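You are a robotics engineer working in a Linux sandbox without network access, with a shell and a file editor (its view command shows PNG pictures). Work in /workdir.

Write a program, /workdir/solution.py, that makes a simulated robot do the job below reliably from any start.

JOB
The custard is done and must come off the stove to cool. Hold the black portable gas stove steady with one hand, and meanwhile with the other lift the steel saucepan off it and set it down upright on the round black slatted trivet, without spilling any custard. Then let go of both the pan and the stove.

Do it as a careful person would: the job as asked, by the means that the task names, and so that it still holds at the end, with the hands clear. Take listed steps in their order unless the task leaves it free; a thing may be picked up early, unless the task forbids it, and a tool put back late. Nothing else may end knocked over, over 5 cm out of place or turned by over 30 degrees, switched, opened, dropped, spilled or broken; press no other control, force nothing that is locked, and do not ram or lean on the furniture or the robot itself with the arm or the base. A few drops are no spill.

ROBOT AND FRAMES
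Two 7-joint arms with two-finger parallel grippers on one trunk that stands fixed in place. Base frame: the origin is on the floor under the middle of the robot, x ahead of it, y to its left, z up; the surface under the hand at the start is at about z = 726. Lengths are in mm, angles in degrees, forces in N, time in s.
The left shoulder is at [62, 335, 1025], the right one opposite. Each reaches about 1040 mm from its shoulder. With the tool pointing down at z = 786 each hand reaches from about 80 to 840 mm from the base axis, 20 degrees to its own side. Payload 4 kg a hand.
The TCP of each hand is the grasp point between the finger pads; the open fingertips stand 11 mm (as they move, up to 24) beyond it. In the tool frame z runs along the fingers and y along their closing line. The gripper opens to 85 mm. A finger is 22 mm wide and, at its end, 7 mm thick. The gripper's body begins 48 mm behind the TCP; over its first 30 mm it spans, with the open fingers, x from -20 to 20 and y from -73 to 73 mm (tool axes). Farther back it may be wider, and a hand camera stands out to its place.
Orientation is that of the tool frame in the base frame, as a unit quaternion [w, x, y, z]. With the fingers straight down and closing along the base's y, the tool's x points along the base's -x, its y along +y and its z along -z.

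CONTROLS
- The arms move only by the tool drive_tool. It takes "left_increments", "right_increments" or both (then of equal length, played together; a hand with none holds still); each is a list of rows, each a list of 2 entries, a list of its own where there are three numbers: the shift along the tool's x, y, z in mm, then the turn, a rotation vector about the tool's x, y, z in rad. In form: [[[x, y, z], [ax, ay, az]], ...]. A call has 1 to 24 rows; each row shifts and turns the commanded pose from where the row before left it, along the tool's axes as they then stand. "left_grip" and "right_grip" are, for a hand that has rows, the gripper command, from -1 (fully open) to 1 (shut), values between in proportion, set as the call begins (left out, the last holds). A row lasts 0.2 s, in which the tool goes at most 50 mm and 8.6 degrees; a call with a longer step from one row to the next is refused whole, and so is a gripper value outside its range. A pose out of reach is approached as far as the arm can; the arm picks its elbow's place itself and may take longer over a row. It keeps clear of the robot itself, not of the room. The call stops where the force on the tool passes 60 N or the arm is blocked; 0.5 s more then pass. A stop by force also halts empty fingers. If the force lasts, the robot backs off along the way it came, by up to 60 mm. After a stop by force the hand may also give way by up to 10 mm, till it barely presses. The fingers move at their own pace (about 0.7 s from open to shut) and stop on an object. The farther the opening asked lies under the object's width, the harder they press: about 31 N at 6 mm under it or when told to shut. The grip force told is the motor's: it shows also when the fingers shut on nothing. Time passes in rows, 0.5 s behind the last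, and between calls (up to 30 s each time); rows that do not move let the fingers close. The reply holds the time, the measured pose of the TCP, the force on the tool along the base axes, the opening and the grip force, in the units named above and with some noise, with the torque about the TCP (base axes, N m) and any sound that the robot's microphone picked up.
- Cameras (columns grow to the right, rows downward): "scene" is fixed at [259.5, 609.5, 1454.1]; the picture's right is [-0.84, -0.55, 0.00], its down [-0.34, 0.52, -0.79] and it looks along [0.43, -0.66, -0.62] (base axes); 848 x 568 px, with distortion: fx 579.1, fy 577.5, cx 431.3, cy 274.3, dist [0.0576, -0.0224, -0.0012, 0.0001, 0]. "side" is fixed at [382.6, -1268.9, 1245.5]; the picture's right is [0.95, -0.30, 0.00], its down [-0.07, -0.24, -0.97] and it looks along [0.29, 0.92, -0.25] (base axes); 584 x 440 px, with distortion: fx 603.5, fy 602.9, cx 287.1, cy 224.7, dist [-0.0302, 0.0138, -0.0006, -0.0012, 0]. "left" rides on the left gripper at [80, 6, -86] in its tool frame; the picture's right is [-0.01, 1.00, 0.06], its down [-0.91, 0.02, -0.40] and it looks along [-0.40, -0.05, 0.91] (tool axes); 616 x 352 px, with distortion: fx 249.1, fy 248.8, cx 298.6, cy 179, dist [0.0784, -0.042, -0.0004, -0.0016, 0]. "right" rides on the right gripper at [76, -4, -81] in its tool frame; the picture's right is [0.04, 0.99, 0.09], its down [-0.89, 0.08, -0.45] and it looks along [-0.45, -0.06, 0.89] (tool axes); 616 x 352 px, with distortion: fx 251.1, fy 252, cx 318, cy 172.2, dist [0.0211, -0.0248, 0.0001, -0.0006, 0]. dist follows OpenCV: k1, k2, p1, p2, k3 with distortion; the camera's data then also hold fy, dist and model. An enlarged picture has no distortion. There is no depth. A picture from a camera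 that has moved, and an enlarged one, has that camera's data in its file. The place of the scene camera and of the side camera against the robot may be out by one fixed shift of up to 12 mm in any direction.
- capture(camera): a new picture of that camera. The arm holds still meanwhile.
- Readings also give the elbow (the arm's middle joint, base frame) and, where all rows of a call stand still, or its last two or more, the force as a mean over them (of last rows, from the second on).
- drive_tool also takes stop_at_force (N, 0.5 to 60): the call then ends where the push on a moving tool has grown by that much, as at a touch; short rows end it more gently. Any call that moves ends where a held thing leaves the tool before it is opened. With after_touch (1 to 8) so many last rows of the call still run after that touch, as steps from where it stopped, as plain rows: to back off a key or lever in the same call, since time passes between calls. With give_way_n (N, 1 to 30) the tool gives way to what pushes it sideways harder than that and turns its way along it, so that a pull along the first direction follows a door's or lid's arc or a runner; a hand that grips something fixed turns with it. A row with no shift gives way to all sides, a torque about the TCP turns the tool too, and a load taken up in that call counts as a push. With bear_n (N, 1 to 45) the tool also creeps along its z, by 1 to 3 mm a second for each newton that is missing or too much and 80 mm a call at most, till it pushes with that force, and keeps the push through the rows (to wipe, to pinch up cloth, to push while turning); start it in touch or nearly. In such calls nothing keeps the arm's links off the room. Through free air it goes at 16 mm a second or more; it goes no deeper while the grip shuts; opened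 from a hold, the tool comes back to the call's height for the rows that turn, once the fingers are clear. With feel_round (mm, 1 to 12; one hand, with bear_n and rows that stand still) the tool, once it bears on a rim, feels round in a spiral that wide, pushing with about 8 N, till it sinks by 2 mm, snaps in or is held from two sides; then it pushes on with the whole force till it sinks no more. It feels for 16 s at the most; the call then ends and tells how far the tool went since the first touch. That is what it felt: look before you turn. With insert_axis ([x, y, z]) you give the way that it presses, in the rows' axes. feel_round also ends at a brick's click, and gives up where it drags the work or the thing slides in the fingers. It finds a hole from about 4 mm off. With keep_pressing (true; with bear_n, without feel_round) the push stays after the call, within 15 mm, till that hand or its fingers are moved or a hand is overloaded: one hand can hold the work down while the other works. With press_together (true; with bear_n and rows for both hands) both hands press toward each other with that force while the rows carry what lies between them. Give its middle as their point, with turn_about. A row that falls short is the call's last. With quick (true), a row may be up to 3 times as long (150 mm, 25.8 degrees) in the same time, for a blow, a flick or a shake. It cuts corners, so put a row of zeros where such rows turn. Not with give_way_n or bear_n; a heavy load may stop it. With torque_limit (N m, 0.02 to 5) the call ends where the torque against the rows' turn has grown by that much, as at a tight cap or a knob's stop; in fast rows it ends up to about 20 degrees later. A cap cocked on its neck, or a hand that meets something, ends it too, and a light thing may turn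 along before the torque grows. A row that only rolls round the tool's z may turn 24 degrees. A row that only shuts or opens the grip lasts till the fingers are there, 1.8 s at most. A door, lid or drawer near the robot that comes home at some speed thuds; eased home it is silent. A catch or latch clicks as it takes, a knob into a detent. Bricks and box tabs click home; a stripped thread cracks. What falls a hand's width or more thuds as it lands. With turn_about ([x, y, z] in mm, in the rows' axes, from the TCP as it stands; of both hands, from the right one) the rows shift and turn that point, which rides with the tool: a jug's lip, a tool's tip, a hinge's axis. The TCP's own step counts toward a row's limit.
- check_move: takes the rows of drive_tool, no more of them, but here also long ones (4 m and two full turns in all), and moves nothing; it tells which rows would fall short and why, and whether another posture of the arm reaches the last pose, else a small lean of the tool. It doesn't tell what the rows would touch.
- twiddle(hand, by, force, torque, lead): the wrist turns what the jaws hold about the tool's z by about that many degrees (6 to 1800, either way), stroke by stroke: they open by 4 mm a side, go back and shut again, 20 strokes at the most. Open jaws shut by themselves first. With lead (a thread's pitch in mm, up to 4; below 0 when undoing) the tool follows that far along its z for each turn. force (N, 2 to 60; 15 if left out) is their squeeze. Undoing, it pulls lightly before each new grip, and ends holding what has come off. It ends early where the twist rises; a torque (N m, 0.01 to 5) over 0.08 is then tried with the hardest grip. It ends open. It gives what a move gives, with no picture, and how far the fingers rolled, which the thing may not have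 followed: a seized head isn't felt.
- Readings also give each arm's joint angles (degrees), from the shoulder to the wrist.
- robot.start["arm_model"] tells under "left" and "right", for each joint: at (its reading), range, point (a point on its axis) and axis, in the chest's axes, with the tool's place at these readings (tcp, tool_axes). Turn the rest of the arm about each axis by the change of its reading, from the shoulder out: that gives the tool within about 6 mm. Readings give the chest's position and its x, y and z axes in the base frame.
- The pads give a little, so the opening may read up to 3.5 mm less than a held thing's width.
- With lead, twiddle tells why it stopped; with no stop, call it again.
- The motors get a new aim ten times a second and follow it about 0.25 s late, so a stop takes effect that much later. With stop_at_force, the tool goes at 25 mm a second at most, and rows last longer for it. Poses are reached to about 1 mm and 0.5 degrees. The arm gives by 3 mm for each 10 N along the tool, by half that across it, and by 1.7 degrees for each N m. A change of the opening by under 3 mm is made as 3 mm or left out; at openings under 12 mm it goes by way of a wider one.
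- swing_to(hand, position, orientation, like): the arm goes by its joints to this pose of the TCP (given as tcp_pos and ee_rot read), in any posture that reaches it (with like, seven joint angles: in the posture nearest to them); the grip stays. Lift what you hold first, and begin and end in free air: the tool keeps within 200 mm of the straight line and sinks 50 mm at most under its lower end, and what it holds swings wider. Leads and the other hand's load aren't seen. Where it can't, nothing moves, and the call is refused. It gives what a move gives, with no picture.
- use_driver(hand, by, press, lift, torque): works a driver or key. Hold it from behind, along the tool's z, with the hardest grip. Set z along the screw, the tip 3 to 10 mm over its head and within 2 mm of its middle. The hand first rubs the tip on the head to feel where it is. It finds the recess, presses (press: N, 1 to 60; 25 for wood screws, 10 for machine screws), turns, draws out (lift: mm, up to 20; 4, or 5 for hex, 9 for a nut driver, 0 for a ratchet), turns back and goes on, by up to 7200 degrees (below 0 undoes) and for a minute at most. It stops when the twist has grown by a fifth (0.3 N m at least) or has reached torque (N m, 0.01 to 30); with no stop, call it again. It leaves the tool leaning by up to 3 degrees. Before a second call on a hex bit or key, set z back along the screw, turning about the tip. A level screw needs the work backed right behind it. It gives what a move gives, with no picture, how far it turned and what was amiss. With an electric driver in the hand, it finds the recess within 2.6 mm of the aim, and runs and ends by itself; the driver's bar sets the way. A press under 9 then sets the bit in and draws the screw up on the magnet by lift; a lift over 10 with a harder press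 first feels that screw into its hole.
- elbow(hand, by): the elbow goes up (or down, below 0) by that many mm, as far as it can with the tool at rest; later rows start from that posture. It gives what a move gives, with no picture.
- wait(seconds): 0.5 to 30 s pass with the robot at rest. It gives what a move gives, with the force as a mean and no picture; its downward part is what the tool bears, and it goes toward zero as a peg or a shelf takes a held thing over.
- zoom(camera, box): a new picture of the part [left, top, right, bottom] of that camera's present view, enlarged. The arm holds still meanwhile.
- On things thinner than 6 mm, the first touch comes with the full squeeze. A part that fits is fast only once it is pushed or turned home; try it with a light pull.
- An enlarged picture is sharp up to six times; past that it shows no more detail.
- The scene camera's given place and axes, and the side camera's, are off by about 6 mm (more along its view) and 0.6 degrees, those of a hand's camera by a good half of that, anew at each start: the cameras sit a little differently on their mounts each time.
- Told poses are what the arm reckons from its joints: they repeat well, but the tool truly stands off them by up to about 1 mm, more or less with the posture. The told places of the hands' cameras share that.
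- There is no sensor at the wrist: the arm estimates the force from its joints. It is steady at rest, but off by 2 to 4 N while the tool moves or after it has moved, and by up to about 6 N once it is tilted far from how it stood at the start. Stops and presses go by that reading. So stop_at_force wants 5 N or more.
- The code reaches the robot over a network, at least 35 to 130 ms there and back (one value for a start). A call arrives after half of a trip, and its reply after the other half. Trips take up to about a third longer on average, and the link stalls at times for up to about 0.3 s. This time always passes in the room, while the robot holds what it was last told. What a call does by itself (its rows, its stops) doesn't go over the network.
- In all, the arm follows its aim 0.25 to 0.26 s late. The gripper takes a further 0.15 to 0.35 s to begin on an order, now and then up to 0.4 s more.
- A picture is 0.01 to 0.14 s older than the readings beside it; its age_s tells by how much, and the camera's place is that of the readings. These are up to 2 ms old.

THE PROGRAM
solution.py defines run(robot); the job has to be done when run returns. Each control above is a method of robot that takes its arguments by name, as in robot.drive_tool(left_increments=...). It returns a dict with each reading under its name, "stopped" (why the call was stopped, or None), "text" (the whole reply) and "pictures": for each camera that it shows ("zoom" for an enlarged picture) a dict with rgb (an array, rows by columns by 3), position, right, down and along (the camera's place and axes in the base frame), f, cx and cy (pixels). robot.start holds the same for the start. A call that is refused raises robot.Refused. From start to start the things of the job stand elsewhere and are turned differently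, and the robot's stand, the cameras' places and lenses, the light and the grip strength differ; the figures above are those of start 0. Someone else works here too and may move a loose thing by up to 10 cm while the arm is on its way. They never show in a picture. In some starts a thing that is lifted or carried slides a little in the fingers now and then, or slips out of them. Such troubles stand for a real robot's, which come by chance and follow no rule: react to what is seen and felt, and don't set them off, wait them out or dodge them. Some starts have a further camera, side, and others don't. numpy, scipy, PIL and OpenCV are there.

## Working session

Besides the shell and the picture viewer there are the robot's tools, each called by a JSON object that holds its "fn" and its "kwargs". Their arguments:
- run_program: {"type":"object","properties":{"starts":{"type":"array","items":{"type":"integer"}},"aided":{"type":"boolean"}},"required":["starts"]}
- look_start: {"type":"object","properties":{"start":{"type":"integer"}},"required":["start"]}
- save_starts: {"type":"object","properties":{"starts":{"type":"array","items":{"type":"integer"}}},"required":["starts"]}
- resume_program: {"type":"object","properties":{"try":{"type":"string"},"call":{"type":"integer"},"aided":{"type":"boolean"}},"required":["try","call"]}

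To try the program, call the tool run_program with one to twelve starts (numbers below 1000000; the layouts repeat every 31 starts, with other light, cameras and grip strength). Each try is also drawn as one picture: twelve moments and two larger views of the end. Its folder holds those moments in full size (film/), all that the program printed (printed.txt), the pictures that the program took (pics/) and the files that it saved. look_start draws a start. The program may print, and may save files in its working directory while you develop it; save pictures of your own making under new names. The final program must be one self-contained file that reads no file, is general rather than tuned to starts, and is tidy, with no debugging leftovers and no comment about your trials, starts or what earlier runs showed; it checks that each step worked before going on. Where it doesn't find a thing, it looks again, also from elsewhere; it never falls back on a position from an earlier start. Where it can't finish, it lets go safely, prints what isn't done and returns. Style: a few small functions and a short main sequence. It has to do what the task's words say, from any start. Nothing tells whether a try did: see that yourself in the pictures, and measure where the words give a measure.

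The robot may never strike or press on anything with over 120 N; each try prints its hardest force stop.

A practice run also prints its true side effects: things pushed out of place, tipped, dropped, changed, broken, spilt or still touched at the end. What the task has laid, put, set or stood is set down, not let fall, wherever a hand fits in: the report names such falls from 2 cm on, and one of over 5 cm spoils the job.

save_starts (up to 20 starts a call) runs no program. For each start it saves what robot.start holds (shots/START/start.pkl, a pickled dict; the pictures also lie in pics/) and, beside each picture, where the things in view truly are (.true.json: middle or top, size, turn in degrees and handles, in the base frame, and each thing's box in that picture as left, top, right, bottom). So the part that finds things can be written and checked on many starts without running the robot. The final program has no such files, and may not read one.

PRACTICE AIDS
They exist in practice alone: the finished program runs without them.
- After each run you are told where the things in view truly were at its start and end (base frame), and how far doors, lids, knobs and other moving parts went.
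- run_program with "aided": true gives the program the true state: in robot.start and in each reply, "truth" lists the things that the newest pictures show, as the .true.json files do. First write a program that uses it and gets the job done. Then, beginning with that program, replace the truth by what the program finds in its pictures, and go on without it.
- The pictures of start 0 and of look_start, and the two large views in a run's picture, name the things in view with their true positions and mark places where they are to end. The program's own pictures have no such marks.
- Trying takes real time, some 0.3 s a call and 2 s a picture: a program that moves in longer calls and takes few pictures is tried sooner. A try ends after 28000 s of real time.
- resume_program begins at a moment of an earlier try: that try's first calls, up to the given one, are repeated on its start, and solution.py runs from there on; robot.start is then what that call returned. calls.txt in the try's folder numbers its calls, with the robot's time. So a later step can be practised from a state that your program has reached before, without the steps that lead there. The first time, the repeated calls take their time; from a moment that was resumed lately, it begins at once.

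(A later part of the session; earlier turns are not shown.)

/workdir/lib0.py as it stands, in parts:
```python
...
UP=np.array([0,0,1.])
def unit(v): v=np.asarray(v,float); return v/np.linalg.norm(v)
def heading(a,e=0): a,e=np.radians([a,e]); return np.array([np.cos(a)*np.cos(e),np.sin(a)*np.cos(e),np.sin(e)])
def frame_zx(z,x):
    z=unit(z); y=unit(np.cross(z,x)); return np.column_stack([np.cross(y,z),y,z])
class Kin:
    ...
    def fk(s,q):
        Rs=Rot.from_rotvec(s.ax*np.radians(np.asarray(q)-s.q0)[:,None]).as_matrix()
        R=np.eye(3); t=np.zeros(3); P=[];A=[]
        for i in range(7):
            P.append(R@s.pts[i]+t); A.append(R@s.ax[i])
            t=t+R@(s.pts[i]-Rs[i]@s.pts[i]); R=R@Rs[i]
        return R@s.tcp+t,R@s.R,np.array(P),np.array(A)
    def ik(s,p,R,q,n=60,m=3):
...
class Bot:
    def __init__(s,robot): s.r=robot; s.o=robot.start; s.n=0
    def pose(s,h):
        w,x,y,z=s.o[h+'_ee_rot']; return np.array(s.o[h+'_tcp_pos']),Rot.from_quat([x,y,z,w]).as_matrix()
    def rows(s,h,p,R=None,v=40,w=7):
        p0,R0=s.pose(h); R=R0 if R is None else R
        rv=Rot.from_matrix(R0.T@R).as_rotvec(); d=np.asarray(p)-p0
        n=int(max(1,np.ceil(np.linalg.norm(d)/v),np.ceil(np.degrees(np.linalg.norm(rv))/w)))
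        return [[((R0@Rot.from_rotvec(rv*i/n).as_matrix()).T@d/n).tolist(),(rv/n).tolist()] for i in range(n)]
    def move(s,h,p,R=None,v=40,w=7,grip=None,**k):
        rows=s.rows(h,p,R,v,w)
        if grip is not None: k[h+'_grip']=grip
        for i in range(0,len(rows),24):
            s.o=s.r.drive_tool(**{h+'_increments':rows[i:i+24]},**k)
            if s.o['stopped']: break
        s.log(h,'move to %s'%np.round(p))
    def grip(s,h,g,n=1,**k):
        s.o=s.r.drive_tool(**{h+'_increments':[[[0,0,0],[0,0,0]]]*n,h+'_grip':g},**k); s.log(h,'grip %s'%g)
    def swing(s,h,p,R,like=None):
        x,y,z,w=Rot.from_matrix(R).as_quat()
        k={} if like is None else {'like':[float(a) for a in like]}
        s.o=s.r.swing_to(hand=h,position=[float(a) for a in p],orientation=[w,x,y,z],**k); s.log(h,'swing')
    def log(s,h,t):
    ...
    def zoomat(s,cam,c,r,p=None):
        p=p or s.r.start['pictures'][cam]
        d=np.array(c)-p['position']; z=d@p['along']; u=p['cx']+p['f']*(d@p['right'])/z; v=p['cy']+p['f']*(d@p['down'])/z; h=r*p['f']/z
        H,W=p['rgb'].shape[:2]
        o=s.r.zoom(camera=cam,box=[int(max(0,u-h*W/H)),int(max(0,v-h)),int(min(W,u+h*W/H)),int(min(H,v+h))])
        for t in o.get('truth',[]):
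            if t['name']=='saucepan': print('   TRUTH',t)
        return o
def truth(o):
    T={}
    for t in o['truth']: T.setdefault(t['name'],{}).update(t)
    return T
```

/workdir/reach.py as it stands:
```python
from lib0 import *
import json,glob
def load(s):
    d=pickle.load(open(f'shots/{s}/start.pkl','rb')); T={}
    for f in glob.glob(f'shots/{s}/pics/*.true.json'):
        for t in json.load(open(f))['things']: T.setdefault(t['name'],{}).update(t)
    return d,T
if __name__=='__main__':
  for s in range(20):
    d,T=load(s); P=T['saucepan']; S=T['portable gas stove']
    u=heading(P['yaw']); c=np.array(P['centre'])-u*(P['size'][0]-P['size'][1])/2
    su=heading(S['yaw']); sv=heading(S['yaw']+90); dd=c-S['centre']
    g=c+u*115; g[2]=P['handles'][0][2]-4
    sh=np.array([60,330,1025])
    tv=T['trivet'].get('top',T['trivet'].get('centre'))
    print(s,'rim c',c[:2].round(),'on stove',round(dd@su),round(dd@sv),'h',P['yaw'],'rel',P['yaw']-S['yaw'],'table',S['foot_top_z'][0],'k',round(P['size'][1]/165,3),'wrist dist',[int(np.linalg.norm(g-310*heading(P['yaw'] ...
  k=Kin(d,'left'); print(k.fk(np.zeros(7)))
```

```bash
cd /workdir; for d in runs/004*; do echo $d; cut -c1-230 $d/printed.txt; done
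```

```text
runs/004_start0
grip 1 right t 1.6 stop None p [395.2, -236.2, 1124.4] r [0.0, 0.0, 1.0, -0.001] F [0.2, -0.1, 0.1] T [0.01, 0.03, -0.03] op 0.0 25.0 q [-44.  21. -85.  86.  21.  92. 140.]
grip 1 left t 3.4 stop None p [449.2, 98.2, 1125.8] r [0.0, 0.0, 1.0, 0.0] F [0.5, 0.2, 0.6] T [-0.01, 0.1, 0.01] op 0.0 25.2 q [ 18.  21. -20.  68.   7.  93. 143.]
swing left t 14.6 stop None p [730.7, -102.1, 1013.7] r [0.525, 0.587, 0.396, 0.471] F [4.0, 9.5, 3.9] T [0.96, 0.35, -1.34] op 0.0 25.2 q [ 43.  54.  -0.  92. -34. -61. -63.]
move to [ 730. -102.  914.] left t 16.0 stop None p [730.2, -102.6, 913.1] r [0.527, 0.585, 0.394, 0.475] F [4.8, 9.4, 3.2] T [0.88, 0.09, -1.27] op 42.8 0.1 q [ 44.  66.  -1.  90. -32. -70. -69.]
move to [ 800. -120.  914.] left t 19.5 stop None p [800.5, -118.9, 914.7] r [0.524, 0.588, 0.397, 0.472] F [4.6, 8.2, 2.3] T [0.94, 0.0, -1.28] op 42.8 0.1 q [ 40.  70.   0.  75. -32. -58. -64.]
grip 1 left t 20.9 stop None p [800.0, -119.3, 915.7] r [0.525, 0.587, 0.395, 0.474] F [3.3, 9.7, 5.9] T [1.13, 0.16, -1.35] op 6.8 30.6 q [ 40.  70.   0.  75. -31. -58. -64.]
move to [ 800. -119.  921.] left t 21.7 stop None p [799.9, -119.2, 915.8] r [0.523, 0.588, 0.395, 0.474] F [4.5, 8.6, 0.7] T [1.05, 0.15, -1.45] op 6.5 30.7 q [ 41.  69.   1.  75. -32. -58. -65.]
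move to [ 800. -119.  926.] left t 22.7 stop None p [799.7, -118.7, 918.7] r [0.518, 0.594, 0.392, 0.475] F [3.9, 8.2, -6.4] T [1.32, -0.01, -1.38] op 6.8 30.6 q [ 41.  69.   1.  75. -32. -57. -64.]
move to [ 800. -119.  956.] left t 25.4 stop stopped in row 8 (left hand): the arm was blocked; the commanded pose is now the measured one p [797.4, -115.2, 919.6] r [0.514, 0.596, 0.393, 0.477] F [3.7, 9.8, -2.5] T [0.86, 0.04, -
move to [ 800. -119.  996.] left t 29.7 stop stopped in row 16 (left hand): the arm was blocked; the commanded pose is now the measured one p [797.3, -117.3, 928.8] r [0.493, 0.616, 0.385, 0.479] F [3.8, 8.2, -3.2] T [0.97, -0.29,
   TRUTH {'name': 'saucepan', 'centre': [788.0, -142.0, 895.0], 'size': [317.0, 165.0, 105.0], 'yaw': 76.0, 'tilt': 4, 'foot_top_z': [829.0, 961.0], 'handles': [[809.0, -66.0, 938.0]]}
wait left t 38.4 stop None p [797.2, -116.7, 926.7] r [0.495, 0.614, 0.387, 0.478] F [2.9, 8.5, -2.7] T [0.98, -0.25, -1.02] op 6.8 30.8 q [ 41.  66.   1.  77. -34. -54. -59.]
   TRUTH {'name': 'saucepan', 'centre': [788.0, -143.0, 894.0], 'size': [317.0, 165.0, 105.0], 'yaw': 76.0, 'tilt': 4, 'foot_top_z': [829.0, 960.0], 'handles': [[808.0, -66.0, 937.0]]}
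                                                                                                                                                                                                                                      
runs/004_start12
grip 1 right t 1.6 stop None p [506.6, -194.3, 1050.1] r [-0.001, 0.0, 1.0, 0.001] F [0.4, -0.1, 0.3] T [-0.05, 0.0, 0.06] op 0.0 36.4 q [-14.  30. -52.  77.  23.  84. 143.]
grip 1 left t 3.4 stop None p [430.4, 160.3, 1144.9] r [0.003, 0.003, 1.0, 0.0] F [0.2, 0.1, -0.2] T [0.01, 0.02, 0.0] op 0.0 31.8 q [ -5.  17. -43.  73.  12.  94. 145.]
swing left t 15.3 stop None p [815.8, 7.8, 1006.9] r [0.541, 0.602, 0.373, 0.454] F [-2.2, 1.1, 2.1] T [0.04, 0.12, 0.06] op 0.0 33.0 q [ 26.  54.   0.  92.  -9. -57. -77.]
move to [816.   8. 907.] left t 16.6 stop None p [815.4, 7.8, 907.0] r [0.542, 0.598, 0.376, 0.456] F [-1.4, 2.7, 1.9] T [-0.12, 0.19, -0.07] op 42.8 0.0 q [ 26.  66.  -0.  89.  -9. -66. -78.]
move to [884. -14. 907.] left t 20.1 stop None p [884.0, -14.0, 906.2] r [0.541, 0.598, 0.376, 0.457] F [-2.3, 3.5, 3.6] T [-0.19, 0.49, -0.3] op 42.8 0.0 q [ 25.  72.   0.  72.  -9. -54. -77.]
grip 1 left t 21.7 stop None p [884.2, -15.1, 910.8] r [0.543, 0.599, 0.371, 0.457] F [-2.5, 1.8, 5.1] T [0.03, 0.4, -0.27] op 6.8 44.9 q [ 25.  71.   0.  72.  -9. -54. -77.]
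move to [884. -15. 916.] left t 22.5 stop None p [884.2, -15.1, 910.8] r [0.543, 0.599, 0.371, 0.457] F [-1.5, 0.5, 2.6] T [0.05, 0.26, -0.16] op 6.4 45.3 q [ 25.  71.   0.  72.  -9. -54. -77.]
move to [884. -15. 921.] left t 23.4 stop None p [883.5, -13.4, 911.8] r [0.538, 0.603, 0.371, 0.457] F [-1.2, 1.2, -4.9] T [0.29, 0.02, -0.12] op 6.4 45.0 q [ 25.  70.   0.  73.  -9. -54. -76.]
move to [884. -15. 951.] left t 26.1 stop stopped in row 8 (left hand): the arm was blocked; the commanded pose is now the measured one p [881.7, -13.3, 914.1] r [0.532, 0.609, 0.369, 0.458] F [-1.3, 3.8, -1.6] T [0.02, 0.06, -0.2
move to [884. -15. 991.] left t 30.4 stop stopped in row 16 (left hand): the arm was blocked; the commanded pose is now the measured one p [879.6, -11.7, 914.9] r [0.512, 0.627, 0.377, 0.449] F [-2.6, 2.6, -2.1] T [0.17, 0.16, 0.0
   TRUTH {'name': 'saucepan', 'centre': [868.0, -36.0, 882.0], 'size': [314.0, 164.0, 104.0], 'yaw': 72.0, 'tilt': 5, 'foot_top_z': [819.0, 945.0], 'handles': [[894.0, 38.0, 923.0]]}
wait left t 39.1 stop None p [879.3, -11.6, 914.7] r [0.512, 0.627, 0.376, 0.45] F [-1.7, 3.6, 1.4] T [0.11, 0.0, 0.04] op 6.4 45.1 q [ 26.  68.   1.  75. -10. -49. -75.]
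   TRUTH {'name': 'saucepan', 'centre': [868.0, -36.0, 882.0], 'size': [314.0, 164.0, 104.0], 'yaw': 72.0, 'tilt': 4, 'foot_top_z': [819.0, 944.0], 'handles': [[894.0, 38.0, 922.0]]}
                                                                                                                                                                                                                                      
runs/004_start17
grip 1 right t 1.6 stop None p [406.3, -214.9, 1149.0] r [0.001, 0.0, 1.0, 0.001] F [-0.1, -0.2, 0.2] T [-0.01, -0.05, 0.01] op 0.0 36.1 q [-32.  17. -70.  79.  16.  95. 145.]
grip 1 left t 3.3 stop None p [441.1, 127.3, 1128.3] r [0.0, 0.0, 1.0, -0.001] F [-0.1, -0.1, 0.0] T [0.0, 0.0, 0.0] op 0.0 25.9 q [  8.  19. -29.  71.   9.  92. 144.]
swing left t 14.4 stop None p [762.8, -9.2, 1023.0] r [0.48, 0.545, 0.45, 0.52] F [-1.0, -0.4, 1.1] T [0.19, 0.38, -0.36] op 0.0 26.2 q [ 40.  52.   2.  94. -42. -62. -62.]
move to [763. -10. 923.] left t 15.7 stop None p [763.1, -9.7, 923.1] r [0.478, 0.547, 0.448, 0.522] F [-2.7, -2.1, 2.2] T [0.22, 0.69, -0.17] op 42.7 0.0 q [ 41.  64.   3.  91. -40. -69. -69.]
move to [835. -14. 923.] left t 19.3 stop None p [835.5, -12.8, 922.9] r [0.474, 0.545, 0.451, 0.524] F [-1.8, -2.2, 2.9] T [0.21, 0.69, -0.06] op 42.7 0.0 q [ 37.  68.   4.  77. -40. -59. -64.]
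grip 1 left t 21.1 stop None p [835.5, -13.3, 924.6] r [0.475, 0.544, 0.45, 0.525] F [-1.5, -2.0, 4.6] T [0.31, 0.68, -0.07] op 6.6 50.4 q [ 37.  68.   4.  77. -39. -59. -63.]
move to [836. -13. 930.] left t 21.9 stop None p [835.4, -13.2, 924.6] r [0.472, 0.546, 0.452, 0.524] F [-0.5, -2.7, -1.2] T [0.2, 0.66, -0.13] op 6.6 49.5 q [ 37.  68.   4.  77. -40. -59. -63.]
move to [836. -13. 935.] left t 23.0 stop None p [835.0, -13.4, 928.4] r [0.468, 0.553, 0.447, 0.525] F [-1.0, -2.9, -7.0] T [0.68, 0.68, -0.09] op 6.6 50.2 q [ 37.  67.   4.  78. -39. -58. -62.]
move to [836. -13. 965.] left t 25.7 stop stopped in row 8 (left hand): the arm was blocked; the commanded pose is now the measured one p [833.1, -9.6, 929.6] r [0.462, 0.559, 0.447, 0.524] F [-2.5, -0.4, -4.8] T [0.18, 0.31, -0.3
move to [ 836.  -13. 1005.] left t 29.9 stop stopped in row 16 (left hand): the arm was blocked; the commanded pose is now the measured one p [832.1, -10.7, 938.2] r [0.441, 0.576, 0.44, 0.529] F [-3.5, -0.7, -2.7] T [0.24, 0.51, 
   TRUTH {'name': 'saucepan', 'centre': [828.0, -36.0, 905.0], 'size': [322.0, 168.0, 107.0], 'yaw': 87.0, 'tilt': 5, 'foot_top_z': [836.0, 973.0], 'handles': [[833.0, 44.0, 950.0]]}
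wait left t 38.5 stop None p [831.8, -10.4, 936.3] r [0.443, 0.574, 0.442, 0.528] F [-1.8, -0.5, -2.5] T [0.27, 0.38, -0.39] op 6.6 49.8 q [ 37.  65.   4.  79. -41. -56. -58.]
   TRUTH {'name': 'saucepan', 'centre': [828.0, -36.0, 904.0], 'size': [322.0, 168.0, 107.0], 'yaw': 87.0, 'tilt': 4, 'foot_top_z': [836.0, 971.0], 'handles': [[832.0, 44.0, 948.0]]}
                                                                                                                                                                                                                                      
```

```bash
cd /workdir; cat >> lib0.py <<'E'
def torques(k,q,load=None,W=0,mg=1.05):
    tp,tR,P,A=k.fk(q)
    ends=np.vstack([P,tp])
    fr=[0.57,0.473,0.56,0.362,0.60,0.27,-0.22]; ms=[1.377,1.164,1.164,0.93,0.678,0.678,0.5]
    C=[ends[i]+fr[i]*(ends[i+1]-ends[i]) for i in range(7)]+[ends[6]+0.4*(tp-ends[6])]
    w=[m*9.81 for m in ms]+[mg*9.81]
    if load is not None: C.append(np.array(load,float)); w.append(W)
    C=np.array(C); w=np.array(w)
    return np.array([np.cross((C[i:]-P[i])/1000,-UP*w[i:,None]).sum(0)@A[i] for i in range(7)])
E
cat > tq.py <<'E'
from reach import *
np.set_printoptions(precision=1,suppress=True,linewidth=200)
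def rim(P): u=heading(P['yaw']); return np.array(P['centre'])-u*(P['size'][0]-P['size'][1])/2
for s,q in ((16,[-7,84,-62,82,13,-51,-26]),(0,[41,69,1,75,-32,-57,-64]),(12,[25,70,0,73,-9,-54,-76]),(17,[37,67,4,78,-39,-58,-62])):
    d,T=load(s); k=Kin(d,'left'); c=rim(T['saucepan'])
    print(s,torques(k,q),torques(k,q,c,13))
for s in range(20):
    d,T=load(s); k=Kin(d,'left'); P=T['saucepan']; c=rim(P); h=P['yaw']; u=heading(h); a=heading(h,8); side=heading(h-90)
    H=np.array(P['handles'][0]); g=H+a*(106-(H-c)@u)
    out=[]
    for PHI in (80,90,105,120,135):
        z=a*np.cos(np.radians(PHI))+side*np.sin(np.radians(PHI)); R=frame_zx(z,a)
        r=[]
        for sg in (-1,1):
          best=(99,None)
          for q3 in range(0,130,10):
            q,e=k.ik(g,R,[25+sg*q3*0.4,60+q3*0.3,sg*q3,90,0,-60,-88-sg*q3])
            if e<1:
                t=torques(k,q,c,13)
                if abs(t[1])<best[0]: best=(abs(t[1]),q,t)
          r.append('%.1f'%best[0])
          if PHI==90 and sg==-1: ex=best
        out.append('/'.join(r))
    print(s,out,ex[1].round(),ex[2])
E
python3 tq.py
```

```text
16 [ 0.  25.1 10.1  3.  -2.1  1.9 -0. ] [ 0.  33.9 17.1  5.3 -3.8  4.2  1.4]
0 [ 0.  27.8 -1.1  8.4 -0.8  3.1  0. ] [ 0.  39.5 -1.6 15.  -1.1  7.   1.3]
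12 [ 0.  28.4  0.1  8.9 -0.2  3.3  0. ] [ 0.  40.1  1.  15.5  0.3  7.3  1.4]
17 [ 0.  27.2 -1.8  8.1 -0.9  3.1 -0. ] [ 0.  38.6 -2.9 14.6 -1.2  6.9  1.4]
0 ['38.2/33.9', '36.4/33.3', '34.1/34.1', '32.8/36.1', '33.4/38.5'] [ 11. 109. -98.  74.  19. -69.  11.] [ 0.  36.4 13.8 -6.2 -6.3 -0.3  1.4]
1 ['36.6/32.7', '34.9/32.6', '32.8/33.8', '31.9/36.0', '33.0/38.5'] [ -1. 111. -99.  78.  20. -65.  12.] [ 0.  34.9 14.7 -7.1 -6.  -0.5  1.4]
2 ['35.5/39.1', '37.5/40.5', '99.0/99.0', '99.0/99.0', '99.0/99.0'] [ -7. 105. -95.  36.  -0.  34.  24.] [ 0.  37.5 14.6 -4.9  5.1 -2.   1.4]
3 ['32.3/29.7', '30.6/30.5', '29.1/32.6', '29.1/35.0', '31.2/37.4'] [-15. 113. -97.  90.  19. -57.  16.] [ 0.  30.6 16.7 -7.9 -5.3 -1.   1.4]
4 ['35.0/29.4', '33.1/29.0', '30.5/29.9', '28.7/32.0', '28.5/34.5'] [   8.  117. -103.   86.   27.  -79.   18.] [ 0.  33.1 12.8 -8.8 -6.8 -1.2  1.4]
5 ['32.0/32.5', '31.2/33.8', '31.2/36.2', '33.4/38.6', '38.0/39.9'] [-13. 109. -92.  80.  21. -33.   6.] [ 0.  31.2 18.5 -6.6 -2.8  0.3  1.4]
6 ['38.1/37.0', '37.0/37.6', '36.4/39.5', '38.0/41.4', '99.0/99.0'] [  4. 103. -93.  66.  17. -37.   4.] [ 0.  37.  16.5 -4.5 -3.2  0.5  1.4]
7 ['33.1/32.3', '31.9/33.3', '31.3/35.6', '32.8/38.1', '36.5/39.8'] [-10. 115. -99.  80.  22. -39.  14.] [ 0.  31.9 16.8 -9.1 -3.5 -0.7  1.4]
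8 ['34.4/34.6', '33.5/35.8', '33.7/38.0', '36.0/40.0', '99.0/99.0'] [ -2. 106. -93.  73.  20. -30.   5.] [ 0.  33.5 18.1 -5.8 -2.4  0.4  1.4]
9 ['28.6/32.4', '28.8/34.1', '30.8/36.7', '34.9/38.4', '99.0/99.0'] [-25. 111. -95.  79.  18.  -8.  11.] [ 0.  28.8 19.1 -7.5  0.3 -0.4  1.4]
10 ['33.2/30.1', '31.6/30.7', '29.8/32.7', '29.5/35.1', '31.3/37.4'] [-11. 111. -98.  89.  17. -61.  16.] [ 0.  31.6 16.5 -7.2 -5.7 -1.   1.4]
11 ['30.7/31.3', '29.7/32.7', '29.6/35.1', '31.6/37.4', '35.7/38.8'] [-20. 105. -92.  87.  14. -36.   9.] [ 0.  29.7 19.2 -5.4 -3.2 -0.2  1.4]
12 ['37.4/35.0', '35.9/35.4', '34.6/37.1', '35.0/39.4', '37.8/41.0'] [ -4. 105. -92.  71.  18. -49.   4.] [ 0.  35.9 16.2 -4.9 -4.6  0.5  1.4]
13 ['41.0/36.9', '39.3/34.9', '36.6/34.1', '34.6/35.3', '33.8/37.4'] [ 22. 109. -99.  61.  21. -77.   7.] [ 0.  39.3 10.  -5.7 -6.8  0.2  1.4]
14 ['34.2/30.8', '32.5/31.3', '30.6/33.0', '30.2/35.4', '31.8/37.6'] [ -4. 109. -98.  87.  16. -63.  15.] [ 0.  32.5 16.3 -6.7 -5.8 -0.9  1.4]
15 ['33.9/33.6', '32.9/34.7', '32.8/37.0', '34.8/39.5', '39.5/40.7'] [-10. 110. -93.  75.  24. -34.   3.] [ 0.  32.9 17.6 -6.9 -2.9  0.6  1.4]
16 ['34.0/32.7', '32.7/33.7', '31.8/35.8', '32.8/38.2', '36.1/39.6'] [-11. 104. -92.  82.  14. -46.   8.] [ 0.  32.7 18.1 -4.7 -4.3  0.   1.4]
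17 ['37.9/32.9', '36.0/32.2', '33.5/32.7', '31.8/34.5', '31.8/36.9'] [  4. 109. -99.  76.  19. -76.  12.] [ 0.  36.  13.3 -6.2 -6.7 -0.5  1.4]
18 ['39.6/39.5', '38.9/40.3', '39.5/42.3', '43.0/43.3', '99.0/99.0'] [  9. 101. -91.  54.  25. -22.  -8.] [ 0.  38.9 15.8 -3.4 -1.3  2.   1.4]
19 ['40.4/36.5', '38.6/35.5', '36.3/35.8', '35.0/37.6', '35.6/39.9'] [   9.  109. -100.   64.   21.  -65.    9.] [ 0.  38.6 12.1 -6.5 -6.1 -0.1  1.4]
```

```bash
cd /workdir; cat > e1.py <<'E'
np.set_printoptions(precision=1,suppress=True,linewidth=200)
def run(robot):
    b=Bot(robot); T=truth(robot.start); P=T['saucepan']
    h=P['yaw']; u=heading(h); c=np.array(P['centre'])-u*(P['size'][0]-P['size'][1])/2
    a=heading(h,8); n=heading(h,98); side=heading(h-90)
    H=np.array(P['handles'][0]); r0=(H-c)@u
    RG=104; PHI=100
    g=H+a*(RG-r0)-UP*1
    z=a*np.cos(np.radians(PHI))+side*np.sin(np.radians(PHI))
    R=frame_zx(z,a)
    k=Kin(robot.start,'left')
    off=R.T@(c-g)
    def log(h,t):
        o=b.o; q=o['left_joint angles']; p,R=b.pose('left')
        print(t[:22].ljust(22),'BLK' if o['stopped'] else '   ',p,'F',o['left_wrist_force'][2],'Tz %.2f'%(np.array(o['left_torque'])@R[:,2]),'op',o['left_opening'],o['left_finger_force'],'q',np.array(q),'t2 %.1f %.1f'%(torques(k,q)[1],torques(k,q,p+R@off,13)[1]))
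    b.log=log
    pre=g-z*70
    q,e=k.ik(pre+UP*100,R,[-10,90,-90,90,0,-50,0])
    b.swing('left',pre+UP*100,R,like=q)
    b.move('left',pre,R,grip=0.0)
    b.move('left',g+z*2,R,v=15,stop_at_force=12)
    b.grip('left',1)
    p,R=b.pose('left')
    for dz in (5,10,15,20,30,50):
        b.move('left',p+UP*dz,R,v=5)
    b.zoomat('side',g,150)
    if b.pose('left')[0][2]>p[2]+35:
        b.move('left',p+UP*40,R,v=5)
        rad=unit((p-k.pts[1])*[1,1,0])
        for d in (15,30,45,60,75,90,105):
            b.move('left',p+UP*40+rad*d,R,v=5)
            if b.o['stopped']: break
            b.move('left',p+UP*50+rad*d,R,v=5)
        b.zoomat('side',g,150)
    print(' '*1500)
E
cat lib0.py e1.py > solution.py
```

```text
(no output)
```

{"fn": "run_program", "kwargs": {"starts": [0,17], "aided": true}}

```text
start 0: the program ran to its end; ended at 46 s after 24 calls; force stops 0; side effects: saucepan is still touched; picture: runs/005_start0/film.png
truly, at the start (base frame, mm): portable gas stove middle [770.0, -266.0, 773.0], turned -84.0 degrees; saucepan middle [792.0, -147.0, 885.0], turned 76.0 degrees; trivet top [690.0, 260.0, 743.0], turned -141.0 degrees; cartridge lever middle [627.0, -362.0, 789.0], slid to 0.0 (shut 0.0, open 23.0)
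truly, at the end (base frame, mm): portable gas stove middle [770.0, -266.0, 773.0], turned -84.0 degrees; saucepan middle [857.0, -189.0, 888.0], turned 60.0 degrees; trivet top [690.0, 260.0, 743.0], turned -141.0 degrees; pan support tray middle [772.0, -236.0, 814.0], turned -84.0 degrees; cartridge lid middle [791.0, -411.0, 803.0], turned to -0.0 degrees (shut 0.0, open 100.0); gas cartridge middle [785.0, -398.0, 773.0], turned 96.0 degrees; ramekin middle [1092.0, -121.0, 750.0], turned -35.0 degrees; ramekin middle [1091.0, -226.0, 750.0], turned -35.0 degrees; saucepan lid middle [1040.0, 36.0, 747.0], turned -120.0 degrees; cartridge lever middle [627.0, -362.0, 789.0], slid to 0.1 (shut 0.0, open 23.0); ramekin middle [1118.0, -348.0, 750.0], turned -39.0 degrees; ramekin middle [1047.0, -439.0, 750.0], turned -98.0 degrees; gas knob middle [638.0, -414.0, 767.0], turned to 0.0 degrees (shut 0.0, open 160.0); dial middle [1040.0, 199.0, 772.0], turned to 0.0 degrees (shut 0.0, open 355.0); kitchen timer middle [1040.0, 199.0, 743.0], turned -145.0 degrees; lid middle [1041.0, -583.0, 946.0], turned -113.0 degrees
truly, parts that move: cartridge lever slides from 0 (shut) to 23 (open) mm: 0 at the start, 0 to 0.1 on the way, 0.1 at the end; cartridge lid turns from 0 (shut) to 100 (open) degrees: -0 at the start, -0 to -0 on the way, -0 at the end; gas knob turns from 0 (shut) to 160 (open) degrees: 0 at the start, 0 to 0 on the way, 0 at the end; dial turns from 0 (shut) to 355 (open) degrees: 0 at the start, 0 to 0 on the way, 0 at the end
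o [ 838. -143.   BLK [ 837.2 -143.   942. ] F -7.2 Tz 1.42 op 11.5 30.9 q [  7.8  92.9 -78.8  67.7   4.7 -51.9  -5.5] t2 27.3 38.0
move to [ 851. -151.       [ 849.2 -151.3  940.4] F -5.9 Tz 1.29 op 11.2 31.1 q [  9.6  93.2 -78.9  63.4   4.9 -49.5  -5.7] t2 28.0 39.0
move to [ 851. -151.   BLK [ 849.5 -151.2  937.6] F -5.0 Tz 1.48 op 10.8 30.9 q [  9.8  93.6 -78.9  63.1   5.4 -49.8  -6.1] t2 28.0 39.1
move to [ 864. -159.       [ 862.2 -158.9  931. ] F -4.1 Tz 1.28 op 9.4 30.7 q [ 11.4  93.7 -78.7  58.5   4.1 -46.4  -5.2] t2 28.7 40.1
move to [ 864. -159.   BLK [ 860.  -159.2  925. ] F -5.3 Tz 1.44 op 8.6 30.8 q [ 11.4  94.9 -79.6  58.6   6.1 -47.   -6.2] t2 28.6 40.0
move to [ 877. -167.   BLK [ 873.5 -166.8  919.6] F -3.4 Tz 1.18 op 7.6 30.6 q [ 13.1  94.6 -78.6  53.7   4.8 -43.   -6.8] t2 29.3 41.0
   TRUTH {'name': 'saucepan', 'centre': [857.0, -189.0, 888.0], 'size': [317.0, 165.0, 105.0], 'yaw': 60.0, 'tilt': 2, 'foot_top_z': [831.0, 945.0], 'handles': [[897.0, -119.0, 928.0]]}

start 17: the program ran to its end; ended at 24 s after 11 calls; force stops 0; side effects: saucepan is still touched; picture: runs/005_start17/film.png
truly, at the start (base frame, mm): portable gas stove middle [830.0, -148.0, 780.0], turned -75.0 degrees; saucepan middle [832.0, -41.0, 894.0], turned 87.0 degrees; trivet top [436.0, 171.0, 750.0], turned 170.0 degrees; trivet middle [436.0, 171.0, 741.0], turned 170.0 degrees
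truly, at the end (base frame, mm): portable gas stove middle [830.0, -148.0, 780.0], turned -75.0 degrees; saucepan middle [829.0, -38.0, 914.0], turned 87.0 degrees; trivet top [436.0, 171.0, 750.0], turned 170.0 degrees; pan support tray middle [828.0, -115.0, 821.0], turned -75.0 degrees; cartridge lid middle [874.0, -291.0, 810.0], turned to -0.0 degrees (shut 0.0, open 100.0); gas cartridge middle [866.0, -279.0, 780.0], turned 105.0 degrees; cartridge lever middle [701.0, -267.0, 797.0], slid to 0.0 (shut 0.0, open 23.0); ramekin middle [1091.0, -118.0, 753.0], turned -17.0 degrees; saucepan lid middle [1067.0, 165.0, 754.0], turned -98.0 degrees; gas knob middle [720.0, -317.0, 774.0], turned to 0.0 degrees (shut 0.0, open 160.0); ramekin middle [1141.0, 21.0, 753.0], turned -39.0 degrees; ramekin middle [1134.0, -277.0, 753.0], turned -89.0 degrees
truly, parts that move: cartridge lever slides from 0 (shut) to 23 (open) mm: 0 at the start, 0 to 0 on the way, 0 at the end; cartridge lid turns from 0 (shut) to 100 (open) degrees: -0 at the start, -0 to -0 on the way, -0 at the end; gas knob turns from 0 (shut) to 160 (open) degrees: 0 at the start, 0 to 0 on the way, 0 at the end
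 25.1 34.9
move to [836. -14. 930     [835.6 -14.2 925.4] F -4.7 Tz 0.23 op 6.6 50.1 q [ -2.4  94.2 -77.   81.5   6.4 -67.   -5.8] t2 25.1 34.8
move to [836. -14. 935     [834.7 -14.4 932.3] F -10.9 Tz 1.23 op 7.3 49.6 q [ -2.5  92.7 -76.8  82.    4.2 -67.   -3.9] t2 25.1 34.8
move to [836. -14. 940     [836.  -13.8 943.5] F -11.7 Tz 1.47 op 9.4 50.4 q [ -2.8  92.9 -77.9  82.1   5.4 -66.9  -6.2] t2 25.1 34.8
move to [836. -14. 945     [835.8 -14.2 946.9] F -11.3 Tz 1.48 op 10.1 50.1 q [ -2.7  92.2 -77.8  82.2   4.5 -66.9  -5.4] t2 25.1 34.8
move to [836. -14. 955     [835.1 -14.3 949.8] F -12.5 Tz 1.41 op 10.5 49.7 q [ -2.7  91.6 -78.1  82.5   3.1 -66.9  -4.7] t2 25.0 34.8
move to [836. -14. 975 BLK [833.  -14.2 949.8] F -9.6 Tz 1.18 op 10.5 49.7 q [ -2.7  90.5 -78.   83.1   0.4 -66.9  -4.4] t2 25.0 34.7
   TRUTH {'name': 'saucepan', 'centre': [829.0, -38.0, 914.0], 'size': [322.0, 168.0, 107.0], 'yaw': 87.0, 'tilt': 9, 'foot_top_z': [837.0, 992.0], 'handles': [[833.0, 38.0, 965.0]]}
```

```bash
cd /workdir; for d in runs/005*; do echo $d; cut -c1-200 $d/printed.txt|grep '[a-z]'; done
```

```text
runs/005_start0
swing                      [ 734.   -91.  1016.2] F 3.2 Tz 0.71 op 85.3 0.2 q [ -0.7  86.5 -83.   96.2  -1.6 -71.2   0.5] t2 22.7 31.1
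move to [734. -91. 916     [734.7 -90.4 916.2] F 4.0 Tz 0.77 op 42.5 0.1 q [ -0.2  96.  -76.9  94.    9.5 -71.4  -4.6] t2 22.8 31.2
move to [ 800. -120.       [ 800.  -120.2  915.1] F 2.6 Tz 0.87 op 42.5 0.0 q [  4.2  95.6 -77.1  77.8   9.6 -59.7  -7.5] t2 25.5 35.3
grip 1                     [ 800.1 -119.9  915.6] F 3.6 Tz 1.07 op 6.8 31.8 q [  4.2  95.5 -77.   77.8   9.5 -59.8  -7.3] t2 25.5 35.3
move to [ 800. -120.       [ 800.  -119.9  915.6] F -2.6 Tz 1.09 op 6.8 30.7 q [  4.2  95.3 -76.9  77.9   9.  -59.9  -7.1] t2 25.5 35.3
move to [ 800. -120.       [ 799.9 -120.   927.6] F -7.2 Tz 1.46 op 7.9 31.1 q [  3.9  94.7 -77.9  78.4   8.5 -59.7  -5.8] t2 25.5 35.3
move to [ 800. -120.       [ 800.4 -120.   932.4] F -8.2 Tz 1.72 op 9.4 31.1 q [  3.9  94.2 -78.3  78.5   7.6 -59.5  -5.7] t2 25.5 35.3
move to [ 800. -120.       [ 800.  -119.6  936.8] F -5.5 Tz 1.58 op 10.4 30.7 q [  3.8  94.  -78.3  78.8   7.8 -59.6  -5.9] t2 25.5 35.2
move to [ 800. -120.       [ 800.3 -118.5  944.9] F -8.7 Tz 1.76 op 11.5 31.5 q [  3.8  92.7 -78.4  79.1   5.8 -60.   -4.8] t2 25.5 35.3
move to [ 800. -120.       [ 799.6 -120.8  958.4] F -11.3 Tz 1.86 op 14.4 30.3 q [  4.1  91.1 -78.7  79.3   3.5 -60.2  -3.6] t2 25.5 35.3
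   TRUTH {'name': 'saucepan', 'centre': [795.0, -139.0, 919.0], 'size': [317.0, 165.0, 105.0], 'yaw': 76.0, 'tilt': 19, 'foot_top_z': [814.0, 1025.0], 'handles': [[808.0, -76.0, 982.0]]}
move to [ 800. -120.       [ 800.8 -120.7  961.9] F -9.4 Tz 1.90 op 15.1 30.8 q [  3.8  91.2 -78.6  79.2   5.  -59.6  -4.6] t2 25.5 35.3
move to [ 813. -128.       [ 813.3 -125.4  959. ] F -5.9 Tz 1.35 op 14.8 30.6 q [  4.4  91.5 -78.9  76.    4.8 -56.5  -4.8] t2 26.0 36.0
move to [ 813. -128.       [ 812.2 -128.5  962.4] F -8.8 Tz 1.79 op 15.1 31.1 q [  5.4  91.  -78.8  75.6   3.6 -57.8  -4.2] t2 26.1 36.3
move to [ 826. -136.       [ 828.1 -131.4  962.9] F -2.3 Tz 1.48 op 14.8 30.5 q [  5.9  91.7 -79.   71.8   5.5 -54.4  -5.1] t2 26.7 37.1
move to [ 826. -136.       [ 824.7 -137.1  964.6] F -3.7 Tz 1.57 op 14.8 31.3 q [  6.7  91.1 -79.1  71.8   3.6 -55.1  -4.2] t2 26.8 37.2
move to [ 838. -143.       [ 835.9 -148.1  944.9] F -6.3 Tz 1.49 op 11.9 30.7 q [  8.8  93.1 -78.7  67.    6.  -52.9  -6. ] t2 27.4 38.3
move to [ 838. -143.   BLK [ 837.2 -143.   942. ] F -7.2 Tz 1.42 op 11.5 30.9 q [  7.8  92.9 -78.8  67.7   4.7 -51.9  -5.5] t2 27.3 38.0
move to [ 851. -151.       [ 849.2 -151.3  940.4] F -5.9 Tz 1.29 op 11.2 31.1 q [  9.6  93.2 -78.9  63.4   4.9 -49.5  -5.7] t2 28.0 39.0
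move to [ 851. -151.   BLK [ 849.5 -151.2  937.6] F -5.0 Tz 1.48 op 10.8 30.9 q [  9.8  93.6 -78.9  63.1   5.4 -49.8  -6.1] t2 28.0 39.1
move to [ 864. -159.       [ 862.2 -158.9  931. ] F -4.1 Tz 1.28 op 9.4 30.7 q [ 11.4  93.7 -78.7  58.5   4.1 -46.4  -5.2] t2 28.7 40.1
move to [ 864. -159.   BLK [ 860.  -159.2  925. ] F -5.3 Tz 1.44 op 8.6 30.8 q [ 11.4  94.9 -79.6  58.6   6.1 -47.   -6.2] t2 28.6 40.0
move to [ 877. -167.   BLK [ 873.5 -166.8  919.6] F -3.4 Tz 1.18 op 7.6 30.6 q [ 13.1  94.6 -78.6  53.7   4.8 -43.   -6.8] t2 29.3 41.0
   TRUTH {'name': 'saucepan', 'centre': [857.0, -189.0, 888.0], 'size': [317.0, 165.0, 105.0], 'yaw': 60.0, 'tilt': 2, 'foot_top_z': [831.0, 945.0], 'handles': [[897.0, -119.0, 928.0]]}
runs/005_start17
swing                      [ 764.5    2.3 1026.2] F 2.0 Tz 0.16 op 85.0 0.1 q [ -5.8  85.3 -83.5  98.6  -3.7 -79.3   0.9] t2 22.4 30.9
move to [765.   2. 926     [765.    2.2 925.6] F -0.3 Tz 0.23 op 42.3 0.0 q [ -5.2  94.6 -76.5  96.6   7.1 -79.8  -5. ] t2 22.6 31.1
move to [835. -14. 924     [835.1 -14.  924.5] F 0.7 Tz 0.09 op 42.3 0.1 q [ -2.4  93.8 -76.3  81.5   6.2 -67.   -6.9] t2 25.1 34.8
grip 1                     [835.6 -14.2 925.4] F 2.4 Tz 0.15 op 6.6 49.6 q [ -2.3  93.7 -76.2  81.5   6.1 -67.   -6.7] t2 25.1 34.9
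move to [836. -14. 930     [835.6 -14.2 925.4] F -4.7 Tz 0.23 op 6.6 50.1 q [ -2.4  94.2 -77.   81.5   6.4 -67.   -5.8] t2 25.1 34.8
move to [836. -14. 935     [834.7 -14.4 932.3] F -10.9 Tz 1.23 op 7.3 49.6 q [ -2.5  92.7 -76.8  82.    4.2 -67.   -3.9] t2 25.1 34.8
move to [836. -14. 940     [836.  -13.8 943.5] F -11.7 Tz 1.47 op 9.4 50.4 q [ -2.8  92.9 -77.9  82.1   5.4 -66.9  -6.2] t2 25.1 34.8
move to [836. -14. 945     [835.8 -14.2 946.9] F -11.3 Tz 1.48 op 10.1 50.1 q [ -2.7  92.2 -77.8  82.2   4.5 -66.9  -5.4] t2 25.1 34.8
move to [836. -14. 955     [835.1 -14.3 949.8] F -12.5 Tz 1.41 op 10.5 49.7 q [ -2.7  91.6 -78.1  82.5   3.1 -66.9  -4.7] t2 25.0 34.8
move to [836. -14. 975 BLK [833.  -14.2 949.8] F -9.6 Tz 1.18 op 10.5 49.7 q [ -2.7  90.5 -78.   83.1   0.4 -66.9  -4.4] t2 25.0 34.7
   TRUTH {'name': 'saucepan', 'centre': [829.0, -38.0, 914.0], 'size': [322.0, 168.0, 107.0], 'yaw': 87.0, 'tilt': 9, 'foot_top_z': [837.0, 992.0], 'handles': [[833.0, 38.0, 965.0]]}
```

```bash
cd /workdir; python3 - <<'E'
s=open('lib0.py').read()
s=s.replace("s.o=robot.start; s.n=0","s.o=robot.start; s.aim={h:s.pose(h) for h in ('left','right')}")
s=s.replace("p0,R0=s.pose(h); R=R0 if R is None else R","p0,R0=s.aim[h]; R=R0 if R is None else R; s.aim[h]=(np.array(p,float),R)")
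s=s.replace("if s.o['stopped']: break","if s.o['stopped']: s.aim[h]=s.pose(h); break")
s=s.replace("**k); s.log(h,'swing')","**k); s.aim[h]=(np.array(p,float),R); s.log(h,'swing')")
open('lib0.py','w').write(s)
E
cat > e1.py <<'E'
np.set_printoptions(precision=1,suppress=True,linewidth=200)
def fork(h,th,pitch=0):
    a=heading(h,8); n=heading(h,98); z=heading(h-90); th=np.radians(th)
    return Rot.from_rotvec(a*np.radians(pitch)).as_matrix()@frame_zx(z,-a*np.cos(th)+n*np.sin(th))
def run(robot):
    b=Bot(robot); T=truth(robot.start); P=T['saucepan']
    h=P['yaw']; u=heading(h); c=np.array(P['centre'])-u*(P['size'][0]-P['size'][1])/2
    a=heading(h,8)
    H=np.array(P['handles'][0]); r0=(H-c)@u
    g=H+a*(138-r0)
    pitch=5
    R=fork(h,58,pitch); R0=fork(h,45,pitch); z=R[:,2]
    k=Kin(robot.start,'left')
    off=R.T@(c-g)
    def log(h,t):
        o=b.o; q=o['left_joint angles']; p,R=b.pose('left')
        print(t[:6].ljust(6),'BLK' if o['stopped'] else '   ',p-g,'F',o['left_wrist_force'],'Tz %.2f'%(np.array(o['left_torque'])@R[:,2]),'op',o['left_opening'],o['left_finger_force'],'q',np.round(q).astype(int),'t2 %.1f %.1f'%(torques(k,q)[1],torques(k,q,p+R@off,13)[1]))
    b.log=log
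    pre=g-z*60
    q,e=k.ik(pre+UP*100,R0,[-10,95,-100,90,0,-50,-135]); print(q,e)
    q2,e2=k.ik(pre+UP*100,R0,[-10,95,-100,90,0,-50,135]); print(q2,e2)
    b.swing('left',pre+UP*100,R0,like=q if e<e2 else q2)
    b.move('left',pre,R0,grip=1-2*72/85)
    b.move('left',g+z*0,R0,v=15,stop_at_force=12)
    b.zoomat('side',g,110);b.zoomat('scene',g,110); robot.capture(camera='left')
    b.move('left',g,R,w=4)
    b.grip('left',1-2*46/85)
    rad=unit((g-k.pts[1])*[1,1,0])
    for d in range(0,130,15):
        b.move('left',g+UP*14-rad*d,R,v=4)
        if b.pose('left')[0][2]>g[2]+10 and d>40: break
    b.zoomat('side',g,150)
    b.move('left',g+UP*40-rad*(d+30),R,v=5)
    b.move('left',g+UP*100-rad*(d+60),R,v=8)
    b.zoomat('side',b.pose('left')[0],150);b.zoomat('scene',b.pose('left')[0],150); robot.capture(camera='left')
    b.move('left',g+UP*80-rad*(d+60),R,v=5)
    b.o=robot.wait(seconds=10); b.log('left','wait')
    b.zoomat('side',b.pose('left')[0],150)
    print(' '*1500)
E
cat lib0.py e1.py > solution.py
```

```text
(no output)
```

{"fn": "run_program", "kwargs": {"starts": [0,18], "aided": true}}

```text
start 0: the program ran to its end; ended at 43 s after 21 calls; force stops 0; side effects: saucepan is still touched; picture: runs/006_start0/film.png
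truly, at the start (base frame, mm): portable gas stove middle [770.0, -266.0, 773.0], turned -84.0 degrees; saucepan middle [792.0, -147.0, 885.0], turned 76.0 degrees; trivet top [690.0, 260.0, 743.0], turned -141.0 degrees; cartridge lever middle [627.0, -362.0, 789.0], slid to 0.0 (shut 0.0, open 23.0)
truly, at the end (base frame, mm): portable gas stove middle [770.0, -266.0, 773.0], turned -84.0 degrees; saucepan middle [700.0, -95.0, 968.0], turned 79.0 degrees; trivet top [690.0, 260.0, 743.0], turned -141.0 degrees; pan support tray middle [772.0, -233.0, 814.0], turned -84.0 degrees; trivet middle [690.0, 260.0, 735.0], turned -141.0 degrees; cartridge lever middle [627.0, -362.0, 789.0], slid to 0.0 (shut 0.0, open 23.0); saucepan lid middle [1040.0, 36.0, 747.0], turned -120.0 degrees; cartridge lid middle [791.0, -411.0, 803.0], turned to -0.0 degrees (shut 0.0, open 100.0); gas cartridge middle [785.0, -398.0, 773.0], turned 96.0 degrees
truly, parts that move: cartridge lever slides from 0 (shut) to 23 (open) mm: 0 at the start, 0 to 0 on the way, 0 at the end; cartridge lid turns from 0 (shut) to 100 (open) degrees: -0 at the start, -0 to -0 on the way, -0 at the end; gas knob turns from 0 (shut) to 160 (open) degrees: 0 at the start, 0 to 0 on the way, 0 at the end; dial turns from 0 (shut) to 355 (open) degrees: 0 at the start, 0 to 0 on the way, 0 at the end
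1.9] F [3.9, 8.4, -11.6] Tz 2.61 op 47.2 15.5 q [  1  92 -84  96  -3 -84 124] t2 22.9 31.5
move t     [-91.4  52.8 101.5] F [3.8, 9.2, -9.9] Tz 2.57 op 47.2 16.4 q [  0  86 -88 102  -9 -88 126] t2 21.8 29.9
   TRUTH {'name': 'saucepan', 'centre': [700.0, -94.0, 988.0], 'size': [317.0, 165.0, 105.0], 'yaw': 79.0, 'tilt': 5, 'foot_top_z': [924.0, 1052.0], 'handles': [[719.0, -14.0, 1024.0]]}
   TRUTH {'name': 'saucepan', 'centre': [700.0, -94.0, 988.0], 'size': [317.0, 165.0, 105.0], 'yaw': 79.0, 'tilt': 5, 'foot_top_z': [924.0, 1052.0], 'handles': [[719.0, -14.0, 1024.0]]}
move t     [-91.8  52.3  81.8] F [3.4, 7.6, -10.7] Tz 2.64 op 47.2 16.4 q [  0  88 -86 102  -7 -88 125] t2 21.9 29.9
wait       [-91.8  52.3  82.2] F [3.4, 8.7, -11.1] Tz 2.70 op 47.2 15.9 q [  0  88 -86 102  -7 -89 125] t2 21.9 29.9
   TRUTH {'name': 'saucepan', 'centre': [700.0, -95.0, 968.0], 'size': [317.0, 165.0, 105.0], 'yaw': 79.0, 'tilt': 5, 'foot_top_z': [905.0, 1032.0], 'handles': [[719.0, -15.0, 1004.0]]}

start 18: the program ran to its end; ended at 62 s after 26 calls; force stops 0; side effects: saucepan is still touched; picture: runs/006_start18/film.png
truly, at the start (base frame, mm): portable gas stove middle [757.0, -310.0, 779.0], turned -114.0 degrees; saucepan middle [825.0, -229.0, 892.0], turned 48.0 degrees; trivet top [470.0, 203.0, 749.0], turned 87.0 degrees; cartridge lever middle [583.0, -321.0, 795.0], slid to 0.0 (shut 0.0, open 23.0); gas knob middle [567.0, -371.0, 772.0], turned to 0.0 degrees (shut 0.0, open 160.0); caster sugar bag middle [616.0, 14.0, 802.0], turned 116.0 degrees; trivet middle [470.0, 203.0, 740.0], turned 87.0 degrees; cartridge lid middle [702.0, -447.0, 809.0], turned to -0.0 degrees (shut 0.0, open 100.0); gas cartridge middle [702.0,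 -433.0, 779.0], turned 66.0 degrees; pan support tray middle [776.0, -283.0, 820.0], turned -114.0 degrees; whisk middle [399.0, -655.0, 751.0], turned -98.0 degrees
truly, at the end (base frame, mm): portable gas stove middle [757.0, -310.0, 779.0], turned -114.0 degrees; saucepan middle [670.0, -139.0, 973.0], turned 56.0 degrees; trivet top [470.0, 203.0, 749.0], turned 87.0 degrees; caster sugar bag middle [616.0, 14.0, 802.0], turned 116.0 degrees; cartridge lever middle [583.0, -321.0, 795.0], slid to 0.1 (shut 0.0, open 23.0); pan support tray middle [774.0, -275.0, 820.0], turned -115.0 degrees; gas knob middle [567.0, -371.0, 772.0], turned to 0.0 degrees (shut 0.0, open 160.0); cartridge lid middle [702.0, -447.0, 809.0], turned to -0.0 degrees (shut 0.0, open 100.0); gas cartridge middle [702.0, -433.0, 779.0], turned 66.0 degrees; whisk middle [399.0, -655.0, 751.0], turned -98.0 degrees
truly, parts that move: cartridge lever slides from 0 (shut) to 23 (open) mm: 0 at the start, 0 to 0.1 on the way, 0.1 at the end; gas knob turns from 0 (shut) to 160 (open) degrees: 0 at the start, 0 to 0 on the way, 0 at the end; cartridge lid turns from 0 (shut) to 100 (open) degrees: -0 at the start, -0 to -0 on the way, -0 at the end; dial turns from 0 (shut) to 355 (open) degrees: 0 at the start, 0 to 0 on the way, 0 at the end
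.0 q [  22   59   -7   95 -162   54 -143] t2 24.9 34.4
move t     [-153.4   97.   102.8] F [1.9, -1.5, -13.6] Tz 1.94 op 47.2 19.8 q [  23   46   -6  102 -162   52 -145] t2 22.9 32.3
   TRUTH {'name': 'saucepan', 'centre': [670.0, -139.0, 994.0], 'size': [319.0, 167.0, 106.0], 'yaw': 56.0, 'tilt': 4, 'foot_top_z': [934.0, 1053.0], 'handles': [[717.0, -73.0, 1032.0]]}
   TRUTH {'name': 'saucepan', 'centre': [670.0, -139.0, 993.0], 'size': [319.0, 167.0, 106.0], 'yaw': 56.0, 'tilt': 4, 'foot_top_z': [934.0, 1053.0], 'handles': [[717.0, -72.0, 1032.0]]}
move t     [-153.3   96.6   83. ] F [0.5, -1.6, -12.9] Tz 1.92 op 47.2 19.4 q [  23   48   -6  102 -162   55 -144] t2 23.2 32.5
wait       [-153.1   96.9   82.6] F [2.1, 0.0, -12.5] Tz 2.00 op 47.2 19.4 q [  23   48   -6  102 -162   55 -145] t2 23.2 32.5
   TRUTH {'name': 'saucepan', 'centre': [670.0, -139.0, 973.0], 'size': [319.0, 167.0, 106.0], 'yaw': 56.0, 'tilt': 4, 'foot_top_z': [914.0, 1033.0], 'handles': [[717.0, -73.0, 1012.0]]}
```

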